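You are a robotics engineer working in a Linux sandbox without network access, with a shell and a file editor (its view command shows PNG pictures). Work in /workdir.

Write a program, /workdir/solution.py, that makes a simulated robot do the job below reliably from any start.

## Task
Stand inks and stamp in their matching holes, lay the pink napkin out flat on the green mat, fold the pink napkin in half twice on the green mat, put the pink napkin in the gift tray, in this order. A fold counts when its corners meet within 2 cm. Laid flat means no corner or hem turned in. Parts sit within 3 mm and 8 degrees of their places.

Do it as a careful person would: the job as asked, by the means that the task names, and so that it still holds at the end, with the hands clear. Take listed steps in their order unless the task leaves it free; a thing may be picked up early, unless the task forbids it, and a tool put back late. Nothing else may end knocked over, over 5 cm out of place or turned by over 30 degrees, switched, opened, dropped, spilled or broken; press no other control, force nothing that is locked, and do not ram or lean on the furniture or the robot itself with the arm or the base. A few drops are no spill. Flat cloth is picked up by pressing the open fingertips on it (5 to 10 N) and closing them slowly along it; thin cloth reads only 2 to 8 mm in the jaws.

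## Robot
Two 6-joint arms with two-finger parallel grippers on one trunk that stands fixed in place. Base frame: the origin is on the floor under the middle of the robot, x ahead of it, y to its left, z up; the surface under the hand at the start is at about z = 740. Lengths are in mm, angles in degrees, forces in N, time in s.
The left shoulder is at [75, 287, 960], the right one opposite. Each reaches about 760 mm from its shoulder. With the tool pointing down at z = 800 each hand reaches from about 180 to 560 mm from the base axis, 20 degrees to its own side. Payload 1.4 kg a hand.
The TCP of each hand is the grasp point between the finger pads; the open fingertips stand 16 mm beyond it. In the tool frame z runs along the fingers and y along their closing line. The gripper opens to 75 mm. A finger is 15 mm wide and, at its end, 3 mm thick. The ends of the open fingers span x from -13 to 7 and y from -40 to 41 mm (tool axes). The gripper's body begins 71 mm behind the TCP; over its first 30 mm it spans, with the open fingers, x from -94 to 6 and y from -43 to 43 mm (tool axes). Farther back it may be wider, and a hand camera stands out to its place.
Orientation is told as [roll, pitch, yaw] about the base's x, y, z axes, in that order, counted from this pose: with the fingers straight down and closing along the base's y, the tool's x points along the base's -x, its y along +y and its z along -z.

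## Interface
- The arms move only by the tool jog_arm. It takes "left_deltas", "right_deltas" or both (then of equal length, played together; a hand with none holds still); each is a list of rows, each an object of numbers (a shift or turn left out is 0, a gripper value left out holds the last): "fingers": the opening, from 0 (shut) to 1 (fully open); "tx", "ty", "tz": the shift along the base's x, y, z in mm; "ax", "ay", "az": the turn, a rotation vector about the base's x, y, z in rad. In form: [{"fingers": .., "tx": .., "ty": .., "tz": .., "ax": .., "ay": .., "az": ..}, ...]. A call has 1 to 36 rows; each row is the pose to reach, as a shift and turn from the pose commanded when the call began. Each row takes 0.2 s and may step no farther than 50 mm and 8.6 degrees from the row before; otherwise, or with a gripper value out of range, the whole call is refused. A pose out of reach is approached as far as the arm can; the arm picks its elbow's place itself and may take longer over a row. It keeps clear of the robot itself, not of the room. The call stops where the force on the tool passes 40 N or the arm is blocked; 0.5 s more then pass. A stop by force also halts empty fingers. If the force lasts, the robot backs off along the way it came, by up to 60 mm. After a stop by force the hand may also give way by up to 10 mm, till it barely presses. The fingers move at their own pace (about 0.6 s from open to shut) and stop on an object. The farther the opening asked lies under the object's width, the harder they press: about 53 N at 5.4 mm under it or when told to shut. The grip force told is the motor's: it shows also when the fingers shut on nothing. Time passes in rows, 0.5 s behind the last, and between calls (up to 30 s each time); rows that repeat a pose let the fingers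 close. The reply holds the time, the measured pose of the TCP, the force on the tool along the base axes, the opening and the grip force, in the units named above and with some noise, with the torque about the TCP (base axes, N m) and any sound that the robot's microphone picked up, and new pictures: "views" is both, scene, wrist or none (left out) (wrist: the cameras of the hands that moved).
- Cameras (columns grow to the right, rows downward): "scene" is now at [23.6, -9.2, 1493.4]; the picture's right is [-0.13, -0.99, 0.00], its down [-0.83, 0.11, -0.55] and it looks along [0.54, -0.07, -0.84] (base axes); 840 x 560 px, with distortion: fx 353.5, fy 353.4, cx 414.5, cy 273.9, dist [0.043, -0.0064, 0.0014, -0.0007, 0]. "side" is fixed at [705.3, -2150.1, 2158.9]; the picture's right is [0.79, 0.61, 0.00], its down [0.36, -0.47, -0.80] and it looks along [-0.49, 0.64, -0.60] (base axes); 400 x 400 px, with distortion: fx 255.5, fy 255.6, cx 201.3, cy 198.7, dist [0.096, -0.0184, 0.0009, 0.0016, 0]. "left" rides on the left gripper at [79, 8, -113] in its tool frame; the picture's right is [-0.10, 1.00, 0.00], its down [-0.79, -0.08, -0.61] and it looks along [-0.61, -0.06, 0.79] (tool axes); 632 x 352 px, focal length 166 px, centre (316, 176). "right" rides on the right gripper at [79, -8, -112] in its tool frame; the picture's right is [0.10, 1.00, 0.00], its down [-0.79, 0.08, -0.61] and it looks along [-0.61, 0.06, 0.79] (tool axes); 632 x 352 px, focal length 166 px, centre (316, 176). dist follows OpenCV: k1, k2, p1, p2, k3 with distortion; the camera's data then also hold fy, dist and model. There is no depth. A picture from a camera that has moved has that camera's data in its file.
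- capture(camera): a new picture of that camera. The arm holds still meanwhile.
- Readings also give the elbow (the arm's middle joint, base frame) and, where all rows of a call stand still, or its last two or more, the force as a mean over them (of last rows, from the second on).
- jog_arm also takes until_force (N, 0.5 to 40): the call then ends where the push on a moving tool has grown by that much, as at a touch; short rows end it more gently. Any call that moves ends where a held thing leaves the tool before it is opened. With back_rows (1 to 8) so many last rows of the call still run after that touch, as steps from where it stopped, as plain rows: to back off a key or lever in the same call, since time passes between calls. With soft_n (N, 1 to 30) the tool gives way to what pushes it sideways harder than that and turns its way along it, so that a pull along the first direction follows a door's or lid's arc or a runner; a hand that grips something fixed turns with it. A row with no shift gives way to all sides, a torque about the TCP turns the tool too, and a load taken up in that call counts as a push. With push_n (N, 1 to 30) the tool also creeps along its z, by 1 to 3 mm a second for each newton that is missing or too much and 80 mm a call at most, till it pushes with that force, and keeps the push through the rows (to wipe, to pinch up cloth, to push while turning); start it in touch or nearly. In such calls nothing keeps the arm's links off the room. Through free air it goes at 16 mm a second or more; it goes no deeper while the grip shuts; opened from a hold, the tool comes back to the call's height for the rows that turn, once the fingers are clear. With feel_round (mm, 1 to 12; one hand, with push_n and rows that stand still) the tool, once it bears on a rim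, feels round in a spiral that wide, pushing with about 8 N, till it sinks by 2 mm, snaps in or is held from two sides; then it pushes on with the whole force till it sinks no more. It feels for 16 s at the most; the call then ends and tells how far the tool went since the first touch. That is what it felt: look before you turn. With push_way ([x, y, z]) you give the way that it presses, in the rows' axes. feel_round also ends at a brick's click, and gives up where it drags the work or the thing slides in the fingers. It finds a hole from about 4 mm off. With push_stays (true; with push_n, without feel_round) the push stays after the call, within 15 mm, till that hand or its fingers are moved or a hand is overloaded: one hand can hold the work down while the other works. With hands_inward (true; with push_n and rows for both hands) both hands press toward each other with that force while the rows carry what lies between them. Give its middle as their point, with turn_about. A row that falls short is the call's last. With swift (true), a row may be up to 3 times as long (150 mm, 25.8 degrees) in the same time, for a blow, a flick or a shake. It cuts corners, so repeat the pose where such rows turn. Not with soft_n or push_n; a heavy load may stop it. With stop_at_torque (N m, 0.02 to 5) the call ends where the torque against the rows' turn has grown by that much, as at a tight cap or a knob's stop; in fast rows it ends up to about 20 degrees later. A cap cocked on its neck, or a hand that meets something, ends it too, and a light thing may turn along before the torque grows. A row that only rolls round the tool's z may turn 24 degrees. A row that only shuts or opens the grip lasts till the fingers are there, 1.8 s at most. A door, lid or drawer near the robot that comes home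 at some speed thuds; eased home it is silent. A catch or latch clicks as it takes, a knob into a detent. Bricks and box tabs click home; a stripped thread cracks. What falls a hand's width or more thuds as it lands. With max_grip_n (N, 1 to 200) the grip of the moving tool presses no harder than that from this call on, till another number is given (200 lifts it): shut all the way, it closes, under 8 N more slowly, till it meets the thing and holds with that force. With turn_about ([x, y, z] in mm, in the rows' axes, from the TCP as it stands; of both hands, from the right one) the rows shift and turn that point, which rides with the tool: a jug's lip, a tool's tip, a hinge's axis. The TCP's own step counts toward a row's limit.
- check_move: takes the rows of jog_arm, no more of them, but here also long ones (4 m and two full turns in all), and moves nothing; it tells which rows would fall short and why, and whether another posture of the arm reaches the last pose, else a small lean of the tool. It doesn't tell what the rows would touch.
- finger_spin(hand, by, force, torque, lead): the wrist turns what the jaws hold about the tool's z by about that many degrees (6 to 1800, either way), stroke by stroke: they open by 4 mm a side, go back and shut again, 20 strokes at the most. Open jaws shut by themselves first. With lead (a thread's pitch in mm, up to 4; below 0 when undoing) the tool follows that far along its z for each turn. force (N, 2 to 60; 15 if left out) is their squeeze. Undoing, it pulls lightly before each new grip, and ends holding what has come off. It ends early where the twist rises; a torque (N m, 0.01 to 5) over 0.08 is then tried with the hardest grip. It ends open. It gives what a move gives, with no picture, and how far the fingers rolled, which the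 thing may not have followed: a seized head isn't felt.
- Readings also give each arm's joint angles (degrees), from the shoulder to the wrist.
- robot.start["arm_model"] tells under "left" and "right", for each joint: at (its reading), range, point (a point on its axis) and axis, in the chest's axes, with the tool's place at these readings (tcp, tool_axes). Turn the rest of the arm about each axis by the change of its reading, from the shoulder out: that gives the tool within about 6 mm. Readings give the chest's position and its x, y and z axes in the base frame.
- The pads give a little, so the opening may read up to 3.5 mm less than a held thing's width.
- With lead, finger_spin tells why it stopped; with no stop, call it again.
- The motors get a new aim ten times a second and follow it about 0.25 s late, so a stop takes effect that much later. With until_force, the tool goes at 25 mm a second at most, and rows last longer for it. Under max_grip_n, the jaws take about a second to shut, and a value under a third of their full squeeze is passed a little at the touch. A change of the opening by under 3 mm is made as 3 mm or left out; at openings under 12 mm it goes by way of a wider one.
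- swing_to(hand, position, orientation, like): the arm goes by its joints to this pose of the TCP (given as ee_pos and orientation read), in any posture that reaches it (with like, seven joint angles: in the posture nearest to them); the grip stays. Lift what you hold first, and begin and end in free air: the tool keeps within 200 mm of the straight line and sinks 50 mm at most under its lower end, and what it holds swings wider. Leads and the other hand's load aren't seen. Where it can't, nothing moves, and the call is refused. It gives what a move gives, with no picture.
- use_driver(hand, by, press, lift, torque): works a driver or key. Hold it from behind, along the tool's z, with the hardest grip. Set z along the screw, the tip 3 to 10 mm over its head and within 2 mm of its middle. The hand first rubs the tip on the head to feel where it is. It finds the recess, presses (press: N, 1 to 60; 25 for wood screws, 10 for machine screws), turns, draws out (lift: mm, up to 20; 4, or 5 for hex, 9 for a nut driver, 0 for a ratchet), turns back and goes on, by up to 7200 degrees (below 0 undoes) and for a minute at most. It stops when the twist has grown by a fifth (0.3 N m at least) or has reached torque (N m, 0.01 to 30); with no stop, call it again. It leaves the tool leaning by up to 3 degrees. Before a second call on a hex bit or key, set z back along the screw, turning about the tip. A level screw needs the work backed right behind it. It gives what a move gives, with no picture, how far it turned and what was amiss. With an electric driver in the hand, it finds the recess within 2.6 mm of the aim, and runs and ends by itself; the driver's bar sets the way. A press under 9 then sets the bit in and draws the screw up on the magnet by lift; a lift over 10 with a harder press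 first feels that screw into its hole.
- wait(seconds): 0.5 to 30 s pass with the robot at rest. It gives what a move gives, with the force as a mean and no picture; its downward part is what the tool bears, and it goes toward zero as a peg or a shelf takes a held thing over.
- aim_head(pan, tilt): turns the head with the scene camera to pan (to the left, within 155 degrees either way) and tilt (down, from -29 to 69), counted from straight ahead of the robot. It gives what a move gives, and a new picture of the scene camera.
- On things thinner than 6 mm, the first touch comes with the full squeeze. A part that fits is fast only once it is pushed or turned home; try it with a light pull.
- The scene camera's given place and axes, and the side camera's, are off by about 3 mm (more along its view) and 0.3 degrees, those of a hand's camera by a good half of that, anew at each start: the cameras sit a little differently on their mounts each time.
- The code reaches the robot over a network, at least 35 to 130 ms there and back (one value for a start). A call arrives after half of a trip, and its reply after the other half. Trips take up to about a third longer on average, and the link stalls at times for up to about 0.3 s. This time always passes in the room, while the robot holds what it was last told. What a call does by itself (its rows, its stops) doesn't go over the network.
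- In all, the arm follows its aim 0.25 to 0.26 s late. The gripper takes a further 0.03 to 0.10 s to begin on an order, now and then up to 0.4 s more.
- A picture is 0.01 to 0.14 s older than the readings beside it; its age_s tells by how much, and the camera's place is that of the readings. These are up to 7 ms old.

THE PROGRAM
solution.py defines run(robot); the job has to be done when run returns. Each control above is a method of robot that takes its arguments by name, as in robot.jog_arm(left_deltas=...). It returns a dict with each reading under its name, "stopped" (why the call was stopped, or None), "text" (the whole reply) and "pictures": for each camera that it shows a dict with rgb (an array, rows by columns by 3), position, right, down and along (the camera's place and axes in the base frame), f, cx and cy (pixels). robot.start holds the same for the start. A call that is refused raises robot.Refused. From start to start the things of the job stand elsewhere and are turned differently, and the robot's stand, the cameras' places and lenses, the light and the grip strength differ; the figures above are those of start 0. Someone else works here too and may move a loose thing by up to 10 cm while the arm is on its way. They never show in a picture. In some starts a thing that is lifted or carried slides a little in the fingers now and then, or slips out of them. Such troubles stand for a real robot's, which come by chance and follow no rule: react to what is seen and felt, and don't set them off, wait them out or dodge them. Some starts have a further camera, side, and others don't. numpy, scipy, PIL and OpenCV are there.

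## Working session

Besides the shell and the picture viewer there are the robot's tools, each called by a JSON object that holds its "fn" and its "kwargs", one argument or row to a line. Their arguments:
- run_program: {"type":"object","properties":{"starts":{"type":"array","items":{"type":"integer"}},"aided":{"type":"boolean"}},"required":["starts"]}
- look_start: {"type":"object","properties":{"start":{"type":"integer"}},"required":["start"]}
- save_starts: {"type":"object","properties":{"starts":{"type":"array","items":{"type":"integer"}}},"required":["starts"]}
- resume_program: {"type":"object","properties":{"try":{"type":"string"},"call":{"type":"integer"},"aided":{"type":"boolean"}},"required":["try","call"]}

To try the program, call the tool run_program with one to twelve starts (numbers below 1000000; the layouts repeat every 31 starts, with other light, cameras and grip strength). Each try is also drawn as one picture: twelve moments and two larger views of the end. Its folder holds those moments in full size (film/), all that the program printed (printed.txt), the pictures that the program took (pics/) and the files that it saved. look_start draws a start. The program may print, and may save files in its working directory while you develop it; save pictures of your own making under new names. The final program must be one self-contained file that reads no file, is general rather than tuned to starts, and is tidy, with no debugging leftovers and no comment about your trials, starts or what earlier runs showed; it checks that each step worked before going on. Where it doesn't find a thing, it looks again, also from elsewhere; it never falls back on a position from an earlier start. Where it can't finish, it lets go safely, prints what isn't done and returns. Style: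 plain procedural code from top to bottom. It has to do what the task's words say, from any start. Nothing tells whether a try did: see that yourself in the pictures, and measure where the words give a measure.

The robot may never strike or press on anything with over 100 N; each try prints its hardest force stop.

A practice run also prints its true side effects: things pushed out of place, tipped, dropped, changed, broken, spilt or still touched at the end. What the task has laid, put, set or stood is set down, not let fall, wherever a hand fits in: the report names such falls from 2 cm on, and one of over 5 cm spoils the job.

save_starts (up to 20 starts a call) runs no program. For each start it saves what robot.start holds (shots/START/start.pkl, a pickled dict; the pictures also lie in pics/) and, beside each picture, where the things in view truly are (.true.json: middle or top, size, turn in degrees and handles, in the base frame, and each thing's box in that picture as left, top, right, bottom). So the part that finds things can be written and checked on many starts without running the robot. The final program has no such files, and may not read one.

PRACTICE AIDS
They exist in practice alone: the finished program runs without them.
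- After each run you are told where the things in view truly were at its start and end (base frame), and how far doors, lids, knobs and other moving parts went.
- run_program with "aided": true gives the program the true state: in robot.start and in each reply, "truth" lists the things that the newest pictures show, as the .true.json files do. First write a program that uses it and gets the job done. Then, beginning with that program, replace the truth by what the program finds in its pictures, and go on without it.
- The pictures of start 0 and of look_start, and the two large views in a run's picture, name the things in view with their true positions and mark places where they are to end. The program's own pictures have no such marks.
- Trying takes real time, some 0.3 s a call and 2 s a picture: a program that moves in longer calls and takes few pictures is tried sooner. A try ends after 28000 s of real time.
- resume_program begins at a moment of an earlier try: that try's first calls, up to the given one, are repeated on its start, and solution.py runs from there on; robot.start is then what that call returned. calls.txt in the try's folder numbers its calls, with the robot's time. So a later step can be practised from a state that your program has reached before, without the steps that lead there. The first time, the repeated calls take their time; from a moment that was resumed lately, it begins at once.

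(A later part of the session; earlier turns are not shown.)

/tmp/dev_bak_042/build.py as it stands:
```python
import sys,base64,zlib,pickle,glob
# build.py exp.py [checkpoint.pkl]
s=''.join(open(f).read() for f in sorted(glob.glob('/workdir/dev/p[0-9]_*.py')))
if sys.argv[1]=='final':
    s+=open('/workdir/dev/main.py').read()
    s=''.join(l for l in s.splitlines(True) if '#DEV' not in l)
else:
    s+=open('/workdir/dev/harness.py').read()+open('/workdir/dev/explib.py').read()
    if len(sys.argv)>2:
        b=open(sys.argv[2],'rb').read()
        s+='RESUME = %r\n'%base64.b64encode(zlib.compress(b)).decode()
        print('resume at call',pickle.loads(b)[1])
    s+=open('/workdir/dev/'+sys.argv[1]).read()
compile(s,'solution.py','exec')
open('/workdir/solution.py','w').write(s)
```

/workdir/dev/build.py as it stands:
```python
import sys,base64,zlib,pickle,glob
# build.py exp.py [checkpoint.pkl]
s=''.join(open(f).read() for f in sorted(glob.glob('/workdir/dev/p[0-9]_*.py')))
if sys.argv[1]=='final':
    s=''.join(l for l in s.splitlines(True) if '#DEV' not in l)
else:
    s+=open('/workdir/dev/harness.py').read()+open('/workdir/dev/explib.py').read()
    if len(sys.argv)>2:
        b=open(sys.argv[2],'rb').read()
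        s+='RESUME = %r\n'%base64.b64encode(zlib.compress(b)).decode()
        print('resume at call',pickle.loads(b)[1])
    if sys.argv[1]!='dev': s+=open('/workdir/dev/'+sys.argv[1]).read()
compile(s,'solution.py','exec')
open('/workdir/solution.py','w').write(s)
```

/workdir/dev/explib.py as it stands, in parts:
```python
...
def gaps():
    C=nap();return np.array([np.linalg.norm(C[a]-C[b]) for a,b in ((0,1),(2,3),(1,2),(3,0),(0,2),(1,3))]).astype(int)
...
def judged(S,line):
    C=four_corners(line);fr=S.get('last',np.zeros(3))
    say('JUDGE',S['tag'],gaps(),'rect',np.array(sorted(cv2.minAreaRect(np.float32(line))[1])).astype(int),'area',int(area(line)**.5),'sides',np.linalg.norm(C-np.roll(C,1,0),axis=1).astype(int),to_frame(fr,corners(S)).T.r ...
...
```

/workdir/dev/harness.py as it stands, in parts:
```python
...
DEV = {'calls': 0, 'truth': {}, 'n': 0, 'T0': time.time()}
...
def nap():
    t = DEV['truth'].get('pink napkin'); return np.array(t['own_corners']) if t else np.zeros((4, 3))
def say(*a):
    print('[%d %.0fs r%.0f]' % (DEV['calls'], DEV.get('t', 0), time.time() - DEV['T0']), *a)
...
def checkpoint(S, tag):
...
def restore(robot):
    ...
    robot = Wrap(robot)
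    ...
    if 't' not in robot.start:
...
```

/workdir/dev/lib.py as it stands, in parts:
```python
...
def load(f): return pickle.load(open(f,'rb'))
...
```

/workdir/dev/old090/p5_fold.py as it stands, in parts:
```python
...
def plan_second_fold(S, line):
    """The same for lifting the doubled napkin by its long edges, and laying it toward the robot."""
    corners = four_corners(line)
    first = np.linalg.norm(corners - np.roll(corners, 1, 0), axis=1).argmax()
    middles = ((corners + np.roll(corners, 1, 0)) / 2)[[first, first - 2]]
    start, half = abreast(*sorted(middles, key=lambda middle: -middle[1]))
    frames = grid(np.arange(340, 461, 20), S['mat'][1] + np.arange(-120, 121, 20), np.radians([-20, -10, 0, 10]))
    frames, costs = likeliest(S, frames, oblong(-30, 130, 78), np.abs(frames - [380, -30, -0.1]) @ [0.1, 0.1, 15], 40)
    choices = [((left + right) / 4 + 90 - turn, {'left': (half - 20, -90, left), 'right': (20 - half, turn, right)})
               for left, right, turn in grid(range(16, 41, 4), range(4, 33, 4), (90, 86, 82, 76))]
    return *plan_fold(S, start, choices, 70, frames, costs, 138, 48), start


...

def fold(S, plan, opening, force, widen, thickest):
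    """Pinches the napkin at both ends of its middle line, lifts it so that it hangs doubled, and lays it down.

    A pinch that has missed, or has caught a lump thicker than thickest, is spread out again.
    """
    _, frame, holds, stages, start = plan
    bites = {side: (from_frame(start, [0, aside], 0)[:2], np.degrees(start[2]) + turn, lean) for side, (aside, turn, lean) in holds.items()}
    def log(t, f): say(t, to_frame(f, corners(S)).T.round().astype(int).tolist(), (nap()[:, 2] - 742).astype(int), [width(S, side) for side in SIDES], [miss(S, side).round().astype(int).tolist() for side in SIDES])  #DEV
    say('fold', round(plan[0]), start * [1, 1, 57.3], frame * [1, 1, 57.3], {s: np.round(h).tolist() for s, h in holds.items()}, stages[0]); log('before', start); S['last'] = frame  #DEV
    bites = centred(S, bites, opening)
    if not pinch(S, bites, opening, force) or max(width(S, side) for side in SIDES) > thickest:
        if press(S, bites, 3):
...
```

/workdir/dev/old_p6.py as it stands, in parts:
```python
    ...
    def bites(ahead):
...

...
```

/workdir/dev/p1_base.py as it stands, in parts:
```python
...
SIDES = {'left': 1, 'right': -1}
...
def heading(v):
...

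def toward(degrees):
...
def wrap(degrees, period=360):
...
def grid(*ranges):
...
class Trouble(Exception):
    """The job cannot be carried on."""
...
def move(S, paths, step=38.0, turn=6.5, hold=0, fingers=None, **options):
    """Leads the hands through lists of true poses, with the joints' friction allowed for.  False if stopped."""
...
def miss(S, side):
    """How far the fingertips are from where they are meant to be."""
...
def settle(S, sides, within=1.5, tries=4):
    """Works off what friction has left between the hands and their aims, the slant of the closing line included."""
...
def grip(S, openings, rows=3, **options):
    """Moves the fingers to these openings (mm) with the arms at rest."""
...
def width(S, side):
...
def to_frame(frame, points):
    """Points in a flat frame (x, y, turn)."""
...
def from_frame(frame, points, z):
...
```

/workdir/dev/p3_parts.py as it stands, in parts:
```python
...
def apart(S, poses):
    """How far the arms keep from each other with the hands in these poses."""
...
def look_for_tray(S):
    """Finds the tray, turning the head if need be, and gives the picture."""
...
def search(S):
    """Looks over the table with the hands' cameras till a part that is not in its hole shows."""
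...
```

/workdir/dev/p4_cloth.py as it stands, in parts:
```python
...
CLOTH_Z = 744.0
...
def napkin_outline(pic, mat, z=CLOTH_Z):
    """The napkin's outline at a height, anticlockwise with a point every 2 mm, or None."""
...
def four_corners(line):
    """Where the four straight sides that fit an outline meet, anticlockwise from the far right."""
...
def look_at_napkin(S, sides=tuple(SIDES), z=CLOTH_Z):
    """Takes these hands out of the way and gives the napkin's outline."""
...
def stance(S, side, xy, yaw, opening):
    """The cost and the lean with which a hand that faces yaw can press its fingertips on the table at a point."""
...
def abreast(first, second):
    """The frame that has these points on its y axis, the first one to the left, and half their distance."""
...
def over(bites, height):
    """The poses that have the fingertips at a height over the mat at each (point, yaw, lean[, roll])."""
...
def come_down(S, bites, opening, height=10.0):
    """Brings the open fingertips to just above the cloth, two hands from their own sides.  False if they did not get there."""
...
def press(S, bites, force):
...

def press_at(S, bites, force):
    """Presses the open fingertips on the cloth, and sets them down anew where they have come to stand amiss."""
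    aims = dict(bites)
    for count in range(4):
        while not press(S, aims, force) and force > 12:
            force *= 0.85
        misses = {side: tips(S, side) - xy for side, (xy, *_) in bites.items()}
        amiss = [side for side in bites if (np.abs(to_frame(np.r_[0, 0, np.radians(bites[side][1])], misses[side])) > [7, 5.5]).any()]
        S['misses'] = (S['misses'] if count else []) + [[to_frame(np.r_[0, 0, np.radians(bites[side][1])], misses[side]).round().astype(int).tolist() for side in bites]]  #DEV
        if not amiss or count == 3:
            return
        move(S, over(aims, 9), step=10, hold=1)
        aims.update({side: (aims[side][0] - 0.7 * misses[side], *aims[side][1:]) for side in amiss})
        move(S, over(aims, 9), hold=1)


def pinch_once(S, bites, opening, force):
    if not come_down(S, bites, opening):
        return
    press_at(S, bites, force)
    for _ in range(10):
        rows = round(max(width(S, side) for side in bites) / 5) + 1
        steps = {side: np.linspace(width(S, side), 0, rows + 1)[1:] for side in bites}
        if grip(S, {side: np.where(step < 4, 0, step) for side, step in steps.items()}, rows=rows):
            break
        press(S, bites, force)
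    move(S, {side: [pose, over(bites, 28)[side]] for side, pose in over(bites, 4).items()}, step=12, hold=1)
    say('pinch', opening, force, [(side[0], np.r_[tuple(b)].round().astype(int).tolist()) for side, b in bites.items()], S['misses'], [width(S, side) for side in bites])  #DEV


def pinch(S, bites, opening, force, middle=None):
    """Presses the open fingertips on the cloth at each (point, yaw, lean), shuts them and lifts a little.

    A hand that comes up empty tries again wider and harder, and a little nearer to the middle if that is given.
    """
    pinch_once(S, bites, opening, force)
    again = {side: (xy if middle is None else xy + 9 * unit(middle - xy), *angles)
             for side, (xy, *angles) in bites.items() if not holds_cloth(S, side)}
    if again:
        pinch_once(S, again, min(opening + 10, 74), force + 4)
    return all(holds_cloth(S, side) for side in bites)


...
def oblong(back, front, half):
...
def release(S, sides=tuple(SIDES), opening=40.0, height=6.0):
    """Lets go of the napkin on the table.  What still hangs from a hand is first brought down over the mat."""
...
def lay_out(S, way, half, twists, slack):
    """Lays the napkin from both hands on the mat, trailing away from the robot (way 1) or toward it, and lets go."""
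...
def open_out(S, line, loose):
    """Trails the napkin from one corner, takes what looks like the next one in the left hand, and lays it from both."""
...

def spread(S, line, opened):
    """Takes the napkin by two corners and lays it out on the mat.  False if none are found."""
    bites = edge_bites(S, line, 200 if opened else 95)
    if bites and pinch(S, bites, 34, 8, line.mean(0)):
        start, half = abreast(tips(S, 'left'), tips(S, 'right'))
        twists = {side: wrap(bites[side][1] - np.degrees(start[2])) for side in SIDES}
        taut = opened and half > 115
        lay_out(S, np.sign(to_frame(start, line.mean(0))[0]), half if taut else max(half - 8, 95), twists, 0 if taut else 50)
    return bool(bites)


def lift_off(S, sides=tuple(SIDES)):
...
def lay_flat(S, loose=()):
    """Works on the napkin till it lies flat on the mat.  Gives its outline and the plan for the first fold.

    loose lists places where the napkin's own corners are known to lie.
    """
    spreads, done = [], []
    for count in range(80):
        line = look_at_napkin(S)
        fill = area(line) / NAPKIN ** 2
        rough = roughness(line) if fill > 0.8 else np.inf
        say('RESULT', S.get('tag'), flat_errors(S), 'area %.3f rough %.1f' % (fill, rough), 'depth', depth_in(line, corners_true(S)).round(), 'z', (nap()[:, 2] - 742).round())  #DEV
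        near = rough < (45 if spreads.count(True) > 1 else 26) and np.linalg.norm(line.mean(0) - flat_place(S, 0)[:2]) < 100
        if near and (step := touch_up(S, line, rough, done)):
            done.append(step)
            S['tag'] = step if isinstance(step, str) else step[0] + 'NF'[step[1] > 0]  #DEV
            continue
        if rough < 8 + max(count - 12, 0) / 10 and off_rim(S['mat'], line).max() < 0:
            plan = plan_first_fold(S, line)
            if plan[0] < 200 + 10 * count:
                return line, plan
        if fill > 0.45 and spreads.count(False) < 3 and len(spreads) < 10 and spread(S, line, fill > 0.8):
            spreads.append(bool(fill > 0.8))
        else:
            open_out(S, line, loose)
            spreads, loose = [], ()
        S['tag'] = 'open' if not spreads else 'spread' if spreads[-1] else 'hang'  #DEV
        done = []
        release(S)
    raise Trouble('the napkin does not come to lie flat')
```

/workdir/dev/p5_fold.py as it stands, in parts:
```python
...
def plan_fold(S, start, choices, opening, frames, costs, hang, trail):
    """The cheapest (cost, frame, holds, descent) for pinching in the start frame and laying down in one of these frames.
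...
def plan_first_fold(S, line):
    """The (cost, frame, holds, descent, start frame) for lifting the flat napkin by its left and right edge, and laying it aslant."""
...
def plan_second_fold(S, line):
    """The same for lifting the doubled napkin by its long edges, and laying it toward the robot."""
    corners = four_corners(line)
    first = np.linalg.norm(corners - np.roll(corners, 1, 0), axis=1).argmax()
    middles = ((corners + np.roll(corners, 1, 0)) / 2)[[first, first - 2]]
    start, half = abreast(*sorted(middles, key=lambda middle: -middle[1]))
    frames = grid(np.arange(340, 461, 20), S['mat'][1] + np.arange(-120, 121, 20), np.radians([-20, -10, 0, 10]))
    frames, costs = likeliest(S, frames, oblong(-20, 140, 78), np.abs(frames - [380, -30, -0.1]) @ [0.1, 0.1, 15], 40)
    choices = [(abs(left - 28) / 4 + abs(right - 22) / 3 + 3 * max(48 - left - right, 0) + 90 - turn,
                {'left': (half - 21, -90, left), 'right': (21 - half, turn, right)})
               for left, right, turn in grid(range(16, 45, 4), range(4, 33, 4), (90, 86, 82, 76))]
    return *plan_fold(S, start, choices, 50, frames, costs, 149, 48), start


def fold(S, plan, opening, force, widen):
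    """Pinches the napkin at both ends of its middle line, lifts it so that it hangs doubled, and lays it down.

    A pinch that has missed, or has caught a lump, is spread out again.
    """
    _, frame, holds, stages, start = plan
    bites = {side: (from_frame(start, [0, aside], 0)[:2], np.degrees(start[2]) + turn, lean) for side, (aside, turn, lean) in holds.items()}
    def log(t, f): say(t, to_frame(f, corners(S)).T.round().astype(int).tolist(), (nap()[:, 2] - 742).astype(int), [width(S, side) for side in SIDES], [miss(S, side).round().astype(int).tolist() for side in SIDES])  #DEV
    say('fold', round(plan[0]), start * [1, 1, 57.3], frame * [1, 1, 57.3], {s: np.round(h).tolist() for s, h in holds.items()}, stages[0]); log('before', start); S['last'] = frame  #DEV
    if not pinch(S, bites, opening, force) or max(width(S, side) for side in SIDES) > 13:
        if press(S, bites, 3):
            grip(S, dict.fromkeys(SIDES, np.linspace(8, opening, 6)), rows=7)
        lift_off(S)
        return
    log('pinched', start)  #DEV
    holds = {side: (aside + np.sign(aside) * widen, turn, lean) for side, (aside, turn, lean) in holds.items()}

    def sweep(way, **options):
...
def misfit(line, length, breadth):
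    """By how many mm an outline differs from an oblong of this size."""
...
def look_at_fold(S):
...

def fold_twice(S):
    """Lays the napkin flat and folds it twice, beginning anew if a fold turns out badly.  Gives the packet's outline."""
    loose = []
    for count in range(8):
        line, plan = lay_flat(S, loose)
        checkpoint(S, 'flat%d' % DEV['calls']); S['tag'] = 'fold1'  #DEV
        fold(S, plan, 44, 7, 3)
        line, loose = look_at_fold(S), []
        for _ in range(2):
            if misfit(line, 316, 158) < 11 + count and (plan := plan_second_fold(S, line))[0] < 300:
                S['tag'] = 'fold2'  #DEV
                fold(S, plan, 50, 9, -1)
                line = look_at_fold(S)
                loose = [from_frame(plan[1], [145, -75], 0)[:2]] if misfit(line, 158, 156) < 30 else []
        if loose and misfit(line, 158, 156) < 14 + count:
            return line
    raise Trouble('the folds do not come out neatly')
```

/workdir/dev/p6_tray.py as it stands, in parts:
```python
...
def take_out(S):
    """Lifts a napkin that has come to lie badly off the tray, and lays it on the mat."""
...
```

```bash
cd /workdir/dev; sed -n 560,580p old082/p4_cloth.py | cut -c1-200; grep -n "^FLOOR\|^RIM\|^TRAY\|^MAT\|^TIP\|^STIFF" p*.py; cat mock.py | cut -c1-200 | head -50; cd ../runs; grep -E "RESULT|\] edge|lay out|\] pinch|shoulder|kite" 092_start49/printed.txt | grep -v " open 0" | sed -E 's/^\[([0-9]+) [0-9]+s r([0-9]+)\]/\2/' | cut -c1-130 | head -70
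```

```text
        pulls = len(list(itertools.takewhile('pull'.__eq__, done[::-1])))
        say('RESULT', S.get('tag'), flat_errors(S), 'area %.3f rough %.1f' % (fill, rough), 'depth', depth_in(line, corners_true(S)).round())  #DEV
        if rough < min(6.5 + pulls + count / 20, 9.5) + max(count - 30, 0) / 5 and off_rim(S['mat'], line).max() < 0:
            plan = plan_first_fold(S, line)
            if plan[0] < 200 + 10 * count:
                return line, plan
        smoothable = rough < 11 and pulls < 3 or rough < 26 and done[-1:] in (['spread'], ['hang'])
        if smoothable and np.linalg.norm(line.mean(0) - flat_place(S, 0)[:2]) < 90 and pull_smooth(S, line):
            done.append('pull')
        elif fill > 0.8 and done.count('spread') > 1 and done[-1] != 'stroke' and done.count('stroke') < 8:
            if done.count('stroke') > 2 * done.count('flip') + 1:
                spread(S, line, True, -1)
                done.append('flip')
            else:
                stroke(S, line)
                done.append('stroke')
                S['let go at'] = []
        elif fill > 0.45 and done.count('hang') < 3 and done.count('spread') < 10 and spread(S, line, fill > 0.8):
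            done.append('spread' if fill > 0.8 else 'hang')
        else:
            open_out(S, line, loose)
p1_base.py:25:STIFFNESS = np.array([80, 80, 80, 10, 10, 10.0])
p1_base.py:27:TIP = 16.0
p1_base.py:368:MAT_Z = 742.0
p1_base.py:369:MAT_SIZE = np.array([380.0, 420.0])
p2_see.py:18:TRAY_HALF = np.array([105.0, 140.0])
p2_see.py:22:FLOOR_MIDDLE = np.array([0.0, 31.0])
p2_see.py:23:FLOOR_HALF = np.array([101.0, 105.0])
p2_see.py:25:FLOOR_Z = 745.0
p2_see.py:26:RIM_Z = 768.0
# mock.py checkpoint.pkl head pictures...  : runs solution.py on a perfect robot that shows these pictures in turn
import sys,pickle,base64,zlib,os,numpy as np
src=open('/workdir/solution.py').read();G={};exec(compile(src,'solution.py','exec'),G)
ck=open(sys.argv[1],'rb').read();G['RESUME']=base64.b64encode(zlib.compress(ck)).decode();S0=pickle.loads(ck)[0]
pics=[pickle.load(open(f,'rb'))[0] for f in sys.argv[2:]];os.chdir('/tmp/x')
Rot=G['Rotation'];DOWN=G['DOWN']
class Mock:
    Refused=ValueError
    def __init__(s):
        s.pose={k:G['forward'](k,S0['command'][k]) for k in ('left','right')};s.w=dict(left=75,right=75);s.t=0;s.start=s.reply()
    def reply(s):
        r={'t':s.t,'stopped':None,'text':'t: 0','pictures':{k:s.pic(k) for k in s.pose}}
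        for k,(p,R) in s.pose.items():
            r[k+'_ee_pos']=list(p);r[k+'_orientation']=list(Rot.from_matrix(R@DOWN).as_euler('xyz',degrees=True));r[k+'_width']=s.w[k];r[k+'_force']=[0,0,0];r[k+"_joint angles"]=[0]*7
        return r
    def pic(s,k):
        p,R=s.pose[k];A=R@np.array([[0,1,0],[-.79,0,-.61],[-.61,0,.79]]).T
        return dict(rgb=np.zeros((352,632,3),np.uint8),position=p+R@[79,0,-112],right=A[:,0],down=A[:,1],along=A[:,2],f=166,cx=316,cy=176)
    def swing_to(s,**k): return s.reply()
    def jog_arm(s,**k):
        for side in s.pose:
            rows=k.get(side+'_deltas')
            if not rows: continue
            p0,R0=last=s.pose[side];assert len(rows)<=36
            for r in rows:
                p=p0+[r.get(a,0) for a in('tx','ty','tz')];R=G['rot']([r.get(a,0) for a in('ax','ay','az')])@R0
                assert np.linalg.norm(p-last[0])<=(150 if k.get("swift") else 50) and np.degrees(np.linalg.norm(G['rotvec'](R@last[1].T)))<=(25.8 if k.get("swift") else 8.6)
                last=p,R
                if 'fingers' in r: s.w[side]=max(75*r['fingers'],1.5)
            s.pose[side]=last;n=len(rows)
            if os.environ.get('V'): print('   ',side,n,(p+16*R[:,2]).round(),np.degrees(G['inverse'](side,p,R)).round(),s.w[side])
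        s.t+=0.2*n+0.6;return s.reply()
    def wait(s,**k): return s.reply()
    def aim_head(s,**k): return s.capture()
    def capture(s,**k):
        r=s.reply();r['pictures']={'scene':G['nudged'](pics.pop(0) if len(pics)>1 else pics[0],-S0['head error'])};return r
G['run'](Mock())
388 RESULT None [130  91 175 224 250 161] area 0.285 rough inf depth [14. -4. -6. -1.] z [ 1.  1. -1. -1.]
409 pinch 34 6 [('r', [566, -409, -16, 12])] [[[-5, -2]]] [0.0]
446 pinch 44 10 [('r', [566, -400, -16, 12])] [[[-4, 1]]] [0.0]
457 RESULT open [154  87 174 223 251 171] area 0.300 rough inf depth [11. -4. -6. -2.] z [ 1.  1. -1. -1.]
502 pinch 34 6 [('r', [525, -209, 15, 3])] [[[0, 1]]] [1.6]
543 kite [ 370.  -304.5    1.6] 346.8727415835178
543 shoulder [427.2 -87.2] 216 -76 127 24
543 shoulder [374.9  22.5] 329 -30 149 33
543 shoulder [283.8 -48.4] 264 65 137 4
593 pinch 34 6 [('l', [314, -45, -57, 3])] [[[1, -3]]] [1.8]
593 lay out -1 [590.5 -68.5   3.1] 122 {'left': 0, 'right': 0} 70
670 RESULT open [175 193 219 175 309  56] area 0.449 rough inf depth [-1. -5. -3. 44.] z [1. 1. 5. 6.]
704 pinch 34 6 [('r', [559, 109, 41, 39])] [[[0, 0]]] [2.1]
742 kite [ 370.  -304.5    1.6] 327.55191981598085
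778 pinch 34 6 [('r', [411, -7, 43, 3])] [[[0, 2]]] [1.8]
814 kite [ 370.  -304.5    1.6] 379.68806591316115
814 shoulder [437.1 -51. ] 246 -99 135 -2
814 shoulder [ 294.3 -113.7] 200 50 130 40
876 pinch 34 6 [('l', [413, -69, -43, 9])] [[[-4, -1]]] [1.8]
876 lay out -1 [590.5 -68.5   3.1] 111 {'left': 0, 'right': 0} 70
941 RESULT open [296 213 163 210 299 310] area 0.732 rough inf depth [ 5. 32. 39. -6.] z [14.  1.  1. 14.]
941 edge 62 [48, 59, 88, 94] [(2, 25), (3, 33)]
983 pinch 34 8 [('l', [425, 79, -23, 3]), ('r', [353, -93, -23, 3])] [[[1, -1], [-1, -4]]] [1.6, 1.6]
983 lay out 1.0 [270.  -68.5   0. ] 95 {'left': np.float64(-0.8478164096577814), 'right': np.float64(-0.8478164096577814)} 50
1039 RESULT hang [313 227 206 267 348 360] area 0.772 rough inf depth [ 2.  8. -0. -2.] z [15.  1.  4.  1.]
1039 edge 53 [37, 46, 68, 77] [(1, 24), (0, 32)]
1086 pinch 34 8 [('l', [503, 32, 8, 12]), ('r', [542, -151, 8, 9])] [[[-1, -1], [-1, 0]]] [1.8, 1.6]
1086 lay out -1.0 [590.5 -68.5   3.1] 95 {'left': np.float64(-5.07807425789602), 'right': np.float64(-5.07807425789602)} 50
1141 RESULT hang [294 252 216 267 357 367] area 0.741 rough inf depth [-5.  2. -1. -3.] z [1. 7. 2. 1.]
1142 edge 53 [19, 50, 69, 71] [(2, 34), (3, 35)]
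1186 pinch 34 8 [('l', [379, 63, -16, 3]), ('r', [326, -131, -16, 3])] [[[-3, 0], [0, 1]]] [1.8, 2.3]
1186 lay out 1.0 [270.  -68.5   0. ] 95 {'left': np.float64(-1.428461532995641), 'right': np.float64(-1.428461532995641)} 50
1244 RESULT hang [308 280 206 295 387 378] area 0.859 rough 44.0 depth [-5. 20.  0. -2.] z [ 1. 21. 25.  4.]
1272 pinch 34 6 [('r', [533, -155, 13, 6])] [[[-2, -2]]] [1.6]
1311 kite [ 370.  -304.5    1.6] 387.9013035963764
1324 RESULT open [231 214 196 157 387  58] area 0.327 rough inf depth [ 2. 16. -2. 61.] z [ 9.  1. 12.  2.]
1365 pinch 34 6 [('r', [325, 42, 40, 3])] [[[3, 1]]] [2.3]
1406 kite [ 370.  -304.5    1.6] 353.1104973694392
1406 shoulder [422.7 -64.1] 242 -60 105 15
1475 pinch 34 6 [('l', [397, -88, -45, 12])] [[[-5, -1]]] [2.1]
1475 lay out -1 [590.5 -68.5   3.1] 99 {'left': 0, 'right': 0} 70
1560 RESULT open [200 237 169 244 375  75] area 0.448 rough inf depth [-1. 29.  3. -2.] z [3. 1. 8. 1.]
1586 pinch 34 6 [('r', [591, -145, 13, 21])] [[[0, 0]]] [1.6]
1622 kite [ 370.  -304.5    1.6] 364.6215608016987
1622 shoulder [286.2 -27.4] 261 124 98 -16
1669 pinch 34 6 [('l', [318, -30, -56, 3])] [[[-2, -3]]] [3.0]
1669 lay out -1 [590.5 -68.5   3.1] 125 {'left': 0, 'right': 0} 70
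1733 RESULT open [130 141 221 284 331  65] area 0.324 rough inf depth [ 0. 48. -5.  1.] z [14.  4.  9.  6.]
1767 pinch 34 6 [('r', [526, 123, 30, 36])] [[[0, 1]]] [1.6]
1809 kite [ 370.  -304.5    1.6] 374.7733965380465
1809 shoulder [482.2  10.5] 331 -55 130 24
1809 shoulder [349.9  -6.7] 289 71 159 12
1845 pinch 34 6 [('l', [371, -19, -47, 3])] [[[-2, 0]]] [1.8]
1845 lay out -1 [590.5 -68.5   3.1] 125 {'left': 0, 'right': 0} 70
1923 RESULT open [247 185 124  56 303  76] area 0.369 rough inf depth [-4. 19. -2.  0.] z [30.  1.  8.  2.]
1956 pinch 34 6 [('r', [585, -190, 8, 15])] [[[-4, 1]]] [2.1]
1995 kite [ 370.  -304.5    1.6] 343.3120971108643
1995 shoulder [472.9 -35.1] 287 -62 127 1
2038 pinch 34 6 [('l', [447, -48, -39, 12])] [[[-3, -2]]] [2.1]
2038 lay out -1 [590.5 -68.5   3.1] 125 {'left': 0, 'right': 0} 70
2107 RESULT open [248 198 170 112 319  62] area 0.484 rough inf depth [-5. 17.  1.  6.] z [23.  1.  1.  2.]
2107 edge 84 [75, 98, 242, 331] [(2, 51), (1, 14)]
2148 pinch 34 8 [('l', [563, 90, -30, 15]), ('r', [467, -90, -30, 3])] [[[-7, -3], [0, -2]]] [1.8, 1.6]
2148 lay out 1.0 [270.  -68.5   0. ] 95 {'left': np.float64(-2.467771730618182), 'right': np.float64(-2.467771730618182)} 50
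```

```bash
cd /workdir/dev; cat > t58.py <<'E'
import glob,re,numpy as np
R=[]
for d in sorted(glob.glob('../runs/09[012]_start*')):
    L=open(d+'/printed.txt').read().split('\n')
    for i,l in enumerate(L):
        m=re.search(r'RESULT (\w+) \[(.*?)\] area ([\d.]+) rough ([\d.]+) depth \[(.*?)\] z \[(.*?)\]',l)
        if m and float(m[4])<16:
            f=lambda s:np.array(s.split(),float)
            e=f(m[2]);R.append((float(m[4]),312-e[:4].min(),441-e[4:].min(),f(m[5]).max(),f(m[6]).max(),float(m[3])))
R=np.array(R)
for a,b in ((0,5),(5,6),(6,7),(7,8),(8,9),(9,10),(10,11),(11,12),(12,14),(14,16)):
    r=R[(R[:,0]>=a)&(R[:,0]<b)]
    print(a,b,len(r),*[n+str(np.percentile(r[:,k],[25,50,75,95]).round().astype(int)) for k,n in ((1,'side short'),(2,'diag short'),(3,'depth'),(4,'z'))],'area',np.median(r[:,5]))
E
python3 t58.py; grep -E "RESULT|blunt" ../runs/092_start36/printed.txt | sed -E 's/^\[([0-9]+) [0-9]+s r([0-9]+)\]//' | cut -c1-125 | sed -n 4,24p
```

```text
0 5 15 side short[3 4 8 9] diag short[ 3  5  8 13] depth[-2 -1  1  5] z[ 4  7 12 17] area 1.004
5 6 38 side short[ 5  7  9 13] diag short[ 4  5  9 14] depth[-2 -1  0  2] z[ 2  6  9 13] area 1.0074999999999998
6 7 31 side short[ 6  7 11 14] diag short[ 5  8 11 19] depth[-2 -1  1  6] z[ 4  6  8 12] area 1.004
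7 8 35 side short[ 8 10 16 20] diag short[ 9 11 20 34] depth[-1  2  6  8] z[ 7  9 12 16] area 0.995
8 9 52 side short[10 13 16 20] diag short[12 17 24 29] depth[-2  7  8 13] z[ 2  7 14 20] area 0.998
9 10 28 side short[13 18 24 30] diag short[18 22 29 38] depth[ 1  8  9 16] z[ 8 11 13 20] area 0.994
10 11 31 side short[15 18 24 34] diag short[22 28 33 42] depth[ 6  8 13 16] z[ 6 10 13 18] area 0.997
11 12 28 side short[14 17 19 30] diag short[18 26 29 48] depth[ 0  8 10 17] z[10 12 17 20] area 0.9884999999999999
12 14 64 side short[21 24 28 38] diag short[26 32 38 49] depth[ 2 10 14 16] z[ 6 12 18 26] area 0.9924999999999999
14 16 33 side short[24 28 32 56] diag short[29 35 43 54] depth[ 2  7 16 21] z[ 7 10 15 26] area 0.988
 RESULT spread [313 288 296 301 434 413] area 0.990 rough 10.2 depth [-3.  7. -3. -4.] z [1. 1. 1. 1.]
 blunt [ 7.  7. 15.  8.] skew -7 own [3, 0, 1, 2]
 RESULT ironN [312 291 298 305 438 414] area 0.996 rough 8.4 depth [-4.  8. -2. -3.] z [1. 1. 1. 1.]
 blunt [ 7.  7. 12.  5.] skew -7 own [3, 0, 1, 2]
 RESULT pull [309 301 303 313 442 424] area 1.020 rough 8.8 depth [-2.  7. -3. -2.] z [4. 1. 1. 1.]
 blunt [ 5.  3. 13.  4.] skew 2 own [3, 0, 1, 2]
 RESULT ironF [312 299 299 315 441 424] area 1.017 rough 8.4 depth [-2.  7. -4. -3.] z [1. 1. 1. 1.]
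 blunt [ 7.  4. 12.  4.] skew 3 own [3, 0, 1, 2]
 RESULT combN [310 299 298 316 444 420] area 1.017 rough 8.3 depth [-3.  7. -3. -3.] z [1. 1. 1. 1.]
 blunt [ 8.  4. 12.  4.] skew -1 own [3, 0, 1, 2]
 RESULT spread [309 300 300 313 446 417] area 1.020 rough 8.0 depth [-3.  8. -3. -3.] z [1. 0. 1. 1.]
 blunt [ 7.  6. 11.  3.] skew -7 own [3, 0, 1, 2]
 RESULT ironF [313 301 298 316 445 423] area 1.025 rough 8.8 depth [-3.  8. -3. -3.] z [1. 0. 1. 1.]
 blunt [ 7.  6. 12.  3.] skew -1 own [3, 0, 1, 2]
 RESULT pull [313 300 298 316 444 422] area 1.024 rough 8.4 depth [-3.  8. -3. -4.] z [1. 0. 1. 1.]
 blunt [ 8.  6. 11.  3.] skew -1 own [3, 0, 1, 2]
 RESULT ironN [313 302 300 316 446 423] area 1.026 rough 7.0 depth [-4.  8. -3. -3.] z [1. 0. 1. 1.]
 blunt [ 8.  6. 10.  2.] skew -2 own [3, 0, 1, 2]
 RESULT combN [313 300 297 316 444 422] area 1.025 rough 8.4 depth [-3.  8. -3. -3.] z [1. 0. 1. 1.]
 blunt [ 8.  5. 12.  5.] skew 1 own [3, 0, 1, 2]
 RESULT spread [310 295 299 312 440 419] area 1.018 rough 10.7 depth [-2.  8. -3. -3.] z [1. 1. 2. 1.]
```

```bash
cd /workdir/dev; cat > t59.py <<'E'
import glob,re,ast,numpy as np
for d in sorted(glob.glob('../runs/090_start*')):
    L=open(d+'/printed.txt').read().split('\n');c=[]
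    for i,l in enumerate(L):
        m=re.search(r'centred (\w+) ([\d.]+) ([\d.]+)',l)
        if m: c.append((float(m[2])-float(m[3]))/2*(1 if m[1]=='right' else -1))
        m=re.search(r'\] pinch 70 10 .*\)\] (\[\[\[.*\]\]\]) (\[.*\])',l)
        if m:
            b=[x for x in L[i-8:i] if ' before ' in x][-1];b=np.array(ast.literal_eval(re.search(r'before (\[\[.*?\]\])',b)[1]))
            p=[x for x in L[i:i+4] if ' pinched ' in x]
            print(d[17:],'toward near',np.round(c[-2:],1),'true centre %.1f'%b[0].mean(),m[1],m[2],re.search(r'pinched \[(\[.*?\])',p[0])[1] if p else '',p[0][p[0].rindex('[['):] if p else '')
E
python3 t59.py | cut -c1-220
```

```text
12 toward near [ 5.  -3.2] true centre -0.5 [[[-3, -1], [2, 7]], [[-3, -2], [-2, -1]]] [2.5, 2.7] [112, 124, -133, -124] [[2, -3, 1], [3, -4, -3]]
12 toward near [ 0.4 -2.5] true centre -0.2 [[[-3, -2], [0, 3]], [[-3, -1], [1, 0]]] [2.2, 2.7] [-123, -126, 110, 102] [[3, -1, 1], [-1, -4, -6]]
14 toward near [ 6.1 -1.4] true centre 1.5 [[[1, 0], [1, -1]]] [2.4, 2.6] [111, 125, -133, -123] [[5, -3, 4], [1, -2, 0]]
14 toward near [-0.2 -3. ] true centre -0.5 [[[-2, -1], [0, 1]]] [2.8, 3.8] [125, -123, -124, 113] [[3, -2, 1], [2, -2, -2]]
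18 toward near [-0.9 -0.6] true centre 1.0 [[[-3, -3], [0, -1]], [[0, -4], [2, 2]], [[-1, -1], [1, -1]]] [3.5, 3.0] [-122, -112, 108, 104] [[4, -2, 1], [0, -4, -3]]
18 toward near [ 1.9 -0.1] true centre -3.8 [[[0, -4], [2, 1]], [[-3, -2], [3, 3]], [[0, -1], [2, -2]]] [2.4, 7.8]  
19 toward near [ 5.2 -1.6] true centre 0.2 [[[-5, -2], [3, 3]], [[0, -2], [-1, -1]], [[1, -1], [1, 0]]] [2.5, 3.9] [104, 119, -124, -121] [[1, -3, 0], [0, -5, -6]]
2 toward near [-2.3 -3.3] true centre 1.0 [[[-4, 4], [-2, 0]], [[-2, 2], [-2, -1]]] [2.4, 2.9] [122, -109, -115, 122] [[1, -1, 2], [-1, -1, 0]]
31 toward near [ 1.4 -3.2] true centre 0.0 [[[-5, -1], [3, 3]], [[-1, 0], [0, 0]]] [2.4, 2.7] [124, 134, -139, -127] [[-1, -2, -2], [-1, -3, -6]]
31 toward near [ 4.7 27.4] true centre -2.2 [[[-7, -2], [3, 3]], [[1, -2], [2, 0]]] [8.6, 2.7]  
38 toward near [-1.2 -3.5] true centre 2.8 [[[-5, 0], [-1, 1]], [[1, 2], [0, 2]]] [2.5, 3.8] [126, 126, -123, -115] [[2, -2, 2], [-1, -1, -3]]
38 toward near [-2.3  1.5] true centre -0.2 [[[-3, 0], [0, 1]]] [4.0, 2.7] [105, -126, -126, 120] [[4, -5, 4], [1, 0, 0]]
4 toward near [-0.6  0.2] true centre -0.8 [[[-4, 1], [1, -1]]] [2.9, 2.7] [-136, 125, 121, -125] [[3, -1, 2], [0, 0, 0]]
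48 toward near [ 1.8 -2. ] true centre 2.0 [[[0, 0], [0, -1]]] [11.2, 2.4]  
48 toward near [-1.3 -3. ] true centre 4.5 [[[-2, 0], [2, 1]]] [2.4, 3.5] [-120, -106, 123, 124] [[3, -2, 3], [2, -3, -1]]
8 toward near [ 4.5 -1.1] true centre 0.2 [[[-3, -1], [3, 7]], [[-1, -2], [0, -1]]] [2.4, 2.6] [-144, 122, 103, -126] [[4, -2, 2], [-4, -2, -5]]
8 toward near [0.1 1.1] true centre -0.8 [[[-4, -2], [4, 3]], [[-2, -4], [2, 1]], [[-2, -1], [2, 1]]] [2.2, 7.8]  
9 toward near [1.  2.3] true centre 3.2 [[[-2, -5], [2, 3]], [[-1, -3], [1, 3]], [[-1, -1], [1, 1]]] [12.7, 2.7]  
9 toward near [0.9 3. ] true centre 1.5 [[[-2, -6], [3, 2]], [[-1, -2], [3, 2]], [[-1, -1], [2, 2]]] [12.7, 2.5]  
9 toward near [2.8 2.2] true centre 0.8 [[[-2, -5], [5, 6]], [[-2, -3], [2, -1]], [[0, -2], [1, -2]]] [14.0, 3.6]  
```

```bash
cd /workdir/dev; mkdir -p old092; cp p[1-7]_*.py old092/; python3 - <<'E'
s=open('p4_cloth.py').read()
s=s.replace('''def press_at(S, bites, force):
    """Presses the open fingertips on the cloth, and sets them down anew where they have come to stand amiss."""''','''def press_at(S, bites, force, play=(4.5, 2.2)):
    """Presses the open fingertips on the cloth, and sets them down anew where they stand amiss by more than play."""''')
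s=s.replace("> [7, 5.5]).any()]","> play).any()]")
s=s.replace('''def pinch_once(S, bites, opening, force):
    if not come_down(S, bites, opening):
        return
    press_at(S, bites, force)''','''def pinch_once(S, bites, opening, force, play):
    if not come_down(S, bites, opening):
        return
    press_at(S, bites, force, play)''')
s=s.replace('''def pinch(S, bites, opening, force, middle=None):''','''def pinch(S, bites, opening, force, middle=None, play=(4.5, 2.2)):''')
s=s.replace("    pinch_once(S, bites, opening, force)\n","    pinch_once(S, bites, opening, force, play)\n").replace("min(opening + 10, 74), force + 4)","min(opening + 10, 74), force + 4, play)")
s=s.replace('''def spread(S, line, opened):
    """Takes the napkin by two corners and lays it out on the mat.  False if none are found."""''','''def spread(S, line, opened, face=1):
    """Takes the napkin by two corners and lays it out on the mat, turned over if face is -1.  False if none are found."""''')
s=s.replace("lay_out(S, np.sign(to_frame(start, line.mean(0))[0]),","lay_out(S, face * np.sign(to_frame(start, line.mean(0))[0]),")
old=s[s.index("        if fill > 0.45 and spreads.count(False) < 3"):s.index("        done = []\n        release(S)")]
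new='''        stuck = stuck + 1 if done else stuck
        face = -1 if done and stuck % 2 == 0 else 1
        if face < 0:
            S['let go at'] = []
        if (fill > 0.8 or fill > 0.45 and spreads.count(False) < 3) and len(spreads) < 12 and spread(S, line, fill > 0.8, face):
            spreads.append(bool(fill > 0.8))
        else:
            open_out(S, line, loose)
            spreads, loose = [], ()
        S['tag'] = 'open' if not spreads else 'flip' if face < 0 else 'spread' if spreads[-1] else 'hang'  #DEV
'''
s=s.replace(old,new).replace("    spreads, done = [], []\n    for count in range(80):","    spreads, done, stuck = [], [], 0\n    for count in range(80):")
open('p4_cloth.py','w').write(s)

s=open('p5_fold.py').read()
s=s.replace("oblong(-20, 140, 78)","oblong(-30, 130, 78)")
s=s.replace('''    choices = [(abs(left - 28) / 4 + abs(right - 22) / 3 + 3 * max(48 - left - right, 0) + 90 - turn,
                {'left': (half - 21, -90, left), 'right': (21 - half, turn, right)})
               for left, right, turn in grid(range(16, 45, 4), range(4, 33, 4), (90, 86, 82, 76))]
    return *plan_fold(S, start, choices, 50, frames, costs, 149, 48), start''','''    choices = [((left + right) / 4 + 90 - turn, {'left': (half - 20, -90, left), 'right': (20 - half, turn, right)})
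               for left, right, turn in grid(range(16, 41, 4), range(4, 33, 4), (90, 86, 82, 76))]
    return *plan_fold(S, start, choices, 70, frames, costs, 138, 48), start''')
s=s.replace("def fold(S, plan, opening, force, widen):","def fold(S, plan, opening, force, widen, thickest):")
s=s.replace("or has caught a lump, is","or has caught a lump thicker than thickest, is")
s=s.replace("if not pinch(S, bites, opening, force) or max(width(S, side) for side in SIDES) > 13:","if not pinch(S, bites, opening, force, play=(7, 4)) or max(width(S, side) for side in SIDES) > thickest:")
s=s[:s.index("def fold_twice")]+'''def open_corner(line):
    """The frame between the tips of the packet's layers, with its x out along the diagonal, and how far they lie apart."""
    corners = four_corners(line)
    k = ((corners - corners.mean(0)) @ toward(-50)).argmax()
    way = heading(corners[k] - corners[k - 2])
    first, second = (line[(line @ toward(way + turn)).argmax()] for turn in (-30, 30))
    return np.r_[(first + second) / 2, np.radians(way)], np.linalg.norm(first - second) - 4


def nudge(S, corner, depth, opening, by, force):
    """Sets a fingertip on the layers that stick out at either side of the open corner, and draws them together."""
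    spot, options = from_frame(corner, [-depth, 0], 0)[:2], []
    for side, yaw in itertools.product(SIDES, np.degrees(corner[2]) + [0, 180]):
        cost, lean = stance(S, side, spot, wrap(yaw), opening)
        options.append((cost, side, (spot, wrap(yaw), lean)))
    cost, side, bite = min(options, key=lambda option: option[0])
    if cost < 100 and come_down(S, {side: bite}, opening, 16):
        press_at(S, {side: bite}, force)
        openings = np.linspace(opening, opening - by, max(int(by / 4), 1) + 1)[1:]
        say('nudging', side, np.r_[tuple(bite)], S['misses'], miss(S, side), gaps())  #DEV
        grip(S, {side: openings}, rows=len(openings) + 2)
        say('nudged', width(S, side), gaps())  #DEV
        lift_off(S, [side])


def fold_twice(S):
    """Lays the napkin flat and folds it twice, beginning anew if a fold turns out badly.  Gives the packet's outline."""
    loose = []
    for count in range(8):
        line, plan = lay_flat(S, loose)
        checkpoint(S, 'flat%d' % DEV['calls']); S['tag'] = 'fold1'  #DEV
        fold(S, plan, 44, 7, 3, 12)
        line, loose = look_at_fold(S), []
        for thickest in (5.5, 7, 12):
            if misfit(line, 316, 158) < 11 + count and (plan := plan_second_fold(S, line))[0] < 300:
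                S['tag'] = 'fold2'  #DEV
                fold(S, plan, 70, 10, -1, thickest)
                line = look_at_fold(S)
                loose = [from_frame(plan[1], [135, -75], 0)[:2]] if misfit(line, 158, 156) < 32 else []
        if loose:
            line = even_up(S, line)
            if misfit(line, 158, 156) < 16 + count:
                return line
    raise Trouble('the folds do not come out neatly')
'''
open('p5_fold.py','w').write(s)
E
cat > exp67.py <<'E'
DEV['limit']=2100
RNG=np.random.default_rng()
def pick(o): return o[RNG.integers(len(o))]
_pack=pack_napkin
def pack_napkin(S,undone):
    _pack(S,undone);say('FINISHED',undone)
    while time.time()-DEV['T0']<1400:
        take_out(S);_pack(S,undone);say('FINISHED',undone)
_pinch_once=pinch_once
def pinch_once(S,bites,opening,force,play):
    if opening!=70 or len(bites)<2: return _pinch_once(S,bites,opening,force,play)
    v=pick([1,2,2]);say('VARIANT',v)
    if v==1: return _pinch_once(S,bites,opening,force,play)
    if not come_down(S,bites,opening): return
    press_at(S,bites,force,play)
    def close(to,pressed):
        for k in range(6):
            rows=max(round((max(width(S,s) for s in bites)-to)/5)+1,2)
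            steps={s:np.linspace(width(S,s),to,rows+1)[1:] for s in bites}
            if grip(S,{s:np.where(v<4,0,v) for s,v in steps.items()},rows=rows): break
            if pressed: press(S,bites,force)
    close(28,True);fr=abreast(bites['left'][0],bites['right'][0])[0];g=to_frame(fr,corners(S))[:,0].round()
    move(S,over(bites,14),hold=2);move(S,over(bites,5),hold=1);settle(S,bites,1.5,2)
    close(0,False)
    move(S,over(bites,28),step=12,hold=1)
    say('pinch',opening,force,'gathered',g,S['misses'],[width(S,s) for s in bites])
def uvz(S,fr): return np.c_[to_frame(fr,corners(S)),nap()[:,2]-742].T.round().astype(int).tolist()
def even_up(S,line):
    for n in range(5):
        fr,gap=open_corner(line)
        if gap<(9 if n==0 else 12) or misfit(line,158,156)>36: break
        kind=pick(['on','on','on','edge']);g=min(gap,40);share=pick([0.7,1.0,1.3])
        if kind=='on':
            depth=pick([8,13,20]);opening=g+2*depth-15;force=pick([3,6,10]);by=min(max(share*(g-4),8),opening-6)
            if opening<18: depth+=(18-opening)/2;opening=18;by=min(max(share*(g-4),8),opening-6)
        else:
            depth=4;opening=min(g+42,75);force=2;by=6+max(share*(g-4),8)
        a=uvz(S,fr);g0=gaps().max();S['tag']='nudge'
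        nudge(S,fr,depth,opening,by,force)
        line=look_at_napkin(S,z=CLOTH_Z+2);b=uvz(S,fr)
        say('NUDGE',n,kind,'d',round(depth),'op',round(opening),'by',round(by),'F',force,'est %d>%d'%(gap,open_corner(line)[1]),'true %d>%d'%(g0,gaps().max()),a,b)
    S['tag']='evened';judged(S,line)
    return line
E
cat > exp68.py <<'E'
exec(open('/workdir/dev/exp67.py').read())
def run(robot):
    S=restore(robot);look_for_tray(S);S['tag']='x'
    line=look_at_napkin(S)
    fold(S,plan_first_fold(S,line),44,7,3,12);line=look_at_fold(S)
    plan=plan_second_fold(S,line)
    for _ in range(3): fold(S,plan,70,10,-1,5.5)
    line=look_at_fold(S);even_up(S,line);spread(S,napkin_outline(PIC0,S['mat']),True,-1)
PIC0=pickle.load(open('/workdir/runs/082_start3/p438_head_pull.pkl','rb'))[0]
E
R=/workdir/runs/082_start3; python3 build.py exp68.py $R/ck_flat438.pkl && python3 mock.py $R/ck_flat438.pkl $R/p438_head_pull.pkl $R/p438_head_pull.pkl $R/p475_head_fold1.pkl $R/p513_head_fold2.pkl 2>&1 | grep -E "VARIANT|pinch 7|udg|NUDGE|lay out|Error|Trace|line " | cut -c1-200
```

```text
resume at call 438
[469 53s r7] VARIANT 1
[488 94s r7] pinch 70 10 [('l', [450, 9, -105, 36]), ('r', [420, -106, 75, 12])] [[[-29, -46], [-34, 30]], [[-10, -15], [-11, 10]], [[-4, -5], [-2, 5]], [[1, -2], [-2, 1]]] [1.5, 1.5]
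[496 109s r7] VARIANT 2
[520 151s r7] pinch 70 10 gathered [ 154.  238.  -70. -144.] [[[-29, -46], [-34, 30]], [[-10, -15], [-11, 10]], [[-4, -5], [-2, 5]], [[1, -2], [-2, 1]]] [1.5, 1.5]
[528 165s r7] VARIANT 2
[552 207s r7] pinch 70 10 gathered [ 154.  238.  -70. -144.] [[[-29, -46], [-34, 30]], [[-10, -15], [-11, 10]], [[-4, -5], [-2, 5]], [[1, -2], [-2, 1]]] [1.5, 1.5]
[581 257s r7] nudging right [ 481.6 -129.1  -60.5    3. ] [[[0, -45]], [[3, -15]], [[1, -4]], [[-2, -1]]] [-16.8  -7.5 -17.4] [315 310 317 308 440 443]
[582 258s r7] nudged 11.358024736997425 [315 310 317 308 440 443]
[585 264s r7] nudge open 0.97 top 750.0 [[639, 133, 743], [644, -182, 747], [327, -178, 743], [331, 132, 743]] 
[585 264s r7] NUDGE 0 on d 8 op 26 by 15 F 10 est 25>25 true 443>443 [[-157, 119, -40, -308], [268, 117, -157, 0], [1, 5, 1, 1]] [[-157, 119, -40, -308], [268, 117, -157, 0], [1, 5, 1, 1]]
[601 288s r7] nudging right [ 481.6 -129.1  -60.5    3. ] [[[-1, -33]], [[3, -11]], [[1, -3]], [[-2, -1]]] [-16.7  -7.4 -17.4] [315 310 317 308 440 443]
[602 290s r7] nudged 11.358024736997425 [315 310 317 308 440 443]
[605 295s r8] nudge open 0.97 top 750.0 [[639, 133, 743], [644, -182, 747], [327, -178, 743], [331, 132, 743]] 
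[605 295s r8] NUDGE 1 on d 8 op 26 by 15 F 6 est 25>25 true 443>443 [[-157, 119, -40, -308], [268, 117, -157, 0], [1, 5, 1, 1]] [[-157, 119, -40, -308], [268, 117, -157, 0], [1, 5, 1, 1]]
[621 322s r8] nudging right [ 479.1 -124.7  -60.5    3. ] [[[0, -45]], [[3, -15]], [[1, -4]], [[-2, -1]]] [-16.8  -7.7 -17.4] [315 310 317 308 440 443]
[622 324s r8] nudged 8.641975263002582 [315 310 317 308 440 443]
[625 329s r8] nudge open 0.97 top 750.0 [[639, 133, 743], [644, -182, 747], [327, -178, 743], [331, 132, 743]] 
[625 329s r8] NUDGE 2 on d 13 op 36 by 28 F 10 est 25>25 true 443>443 [[-157, 119, -40, -308], [268, 117, -157, 0], [1, 5, 1, 1]] [[-157, 119, -40, -308], [268, 117, -157, 0], [1, 5, 1, 1]]
[635 344s r8] nudging right [ 483.6 -132.5  -60.5    3. ] [[[-4, -17]], [[3, 0]]] [-6.2 -3.5 -3.7] [315 310 317 308 440 443]
[636 346s r8] nudged 46.35802473699742 [315 310 317 308 440 443]
[639 351s r8] nudge open 0.97 top 750.0 [[639, 133, 743], [644, -182, 747], [327, -178, 743], [331, 132, 743]] 
[639 351s r8] NUDGE 3 edge d 4 op 67 by 21 F 2 est 25>25 true 443>443 [[-157, 119, -40, -308], [268, 117, -157, 0], [1, 5, 1, 1]] [[-157, 119, -40, -308], [268, 117, -157, 0], [1, 5, 1, 1]]
[652 369s r8] nudging right [ 481.6 -129.1  -60.5    3. ] [[[-2, -22]], [[2, -7]], [[1, -1]]] [-11.   -7.1 -13.3] [315 310 317 308 440 443]
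[653 371s r8] nudged 11.358024736997425 [315 310 317 308 440 443]
[656 376s r8] nudge open 0.97 top 750.0 [[639, 133, 743], [644, -182, 747], [327, -178, 743], [331, 132, 743]] 
[656 376s r8] NUDGE 4 on d 8 op 26 by 15 F 3 est 25>25 true 443>443 [[-157, 119, -40, -308], [268, 117, -157, 0], [1, 5, 1, 1]] [[-157, 119, -40, -308], [268, 117, -157, 0], [1, 5, 1, 1]]
[672 401s r8] lay out -1.0 [643.4 -24.1   3.1] 121 {'left': np.float64(-0.0031572561277357636), 'right': np.float64(-0.0031572561277357636)} 0
```

```bash
cd /workdir/dev; python3 build.py exp67.py
```

```text
(no output)
```

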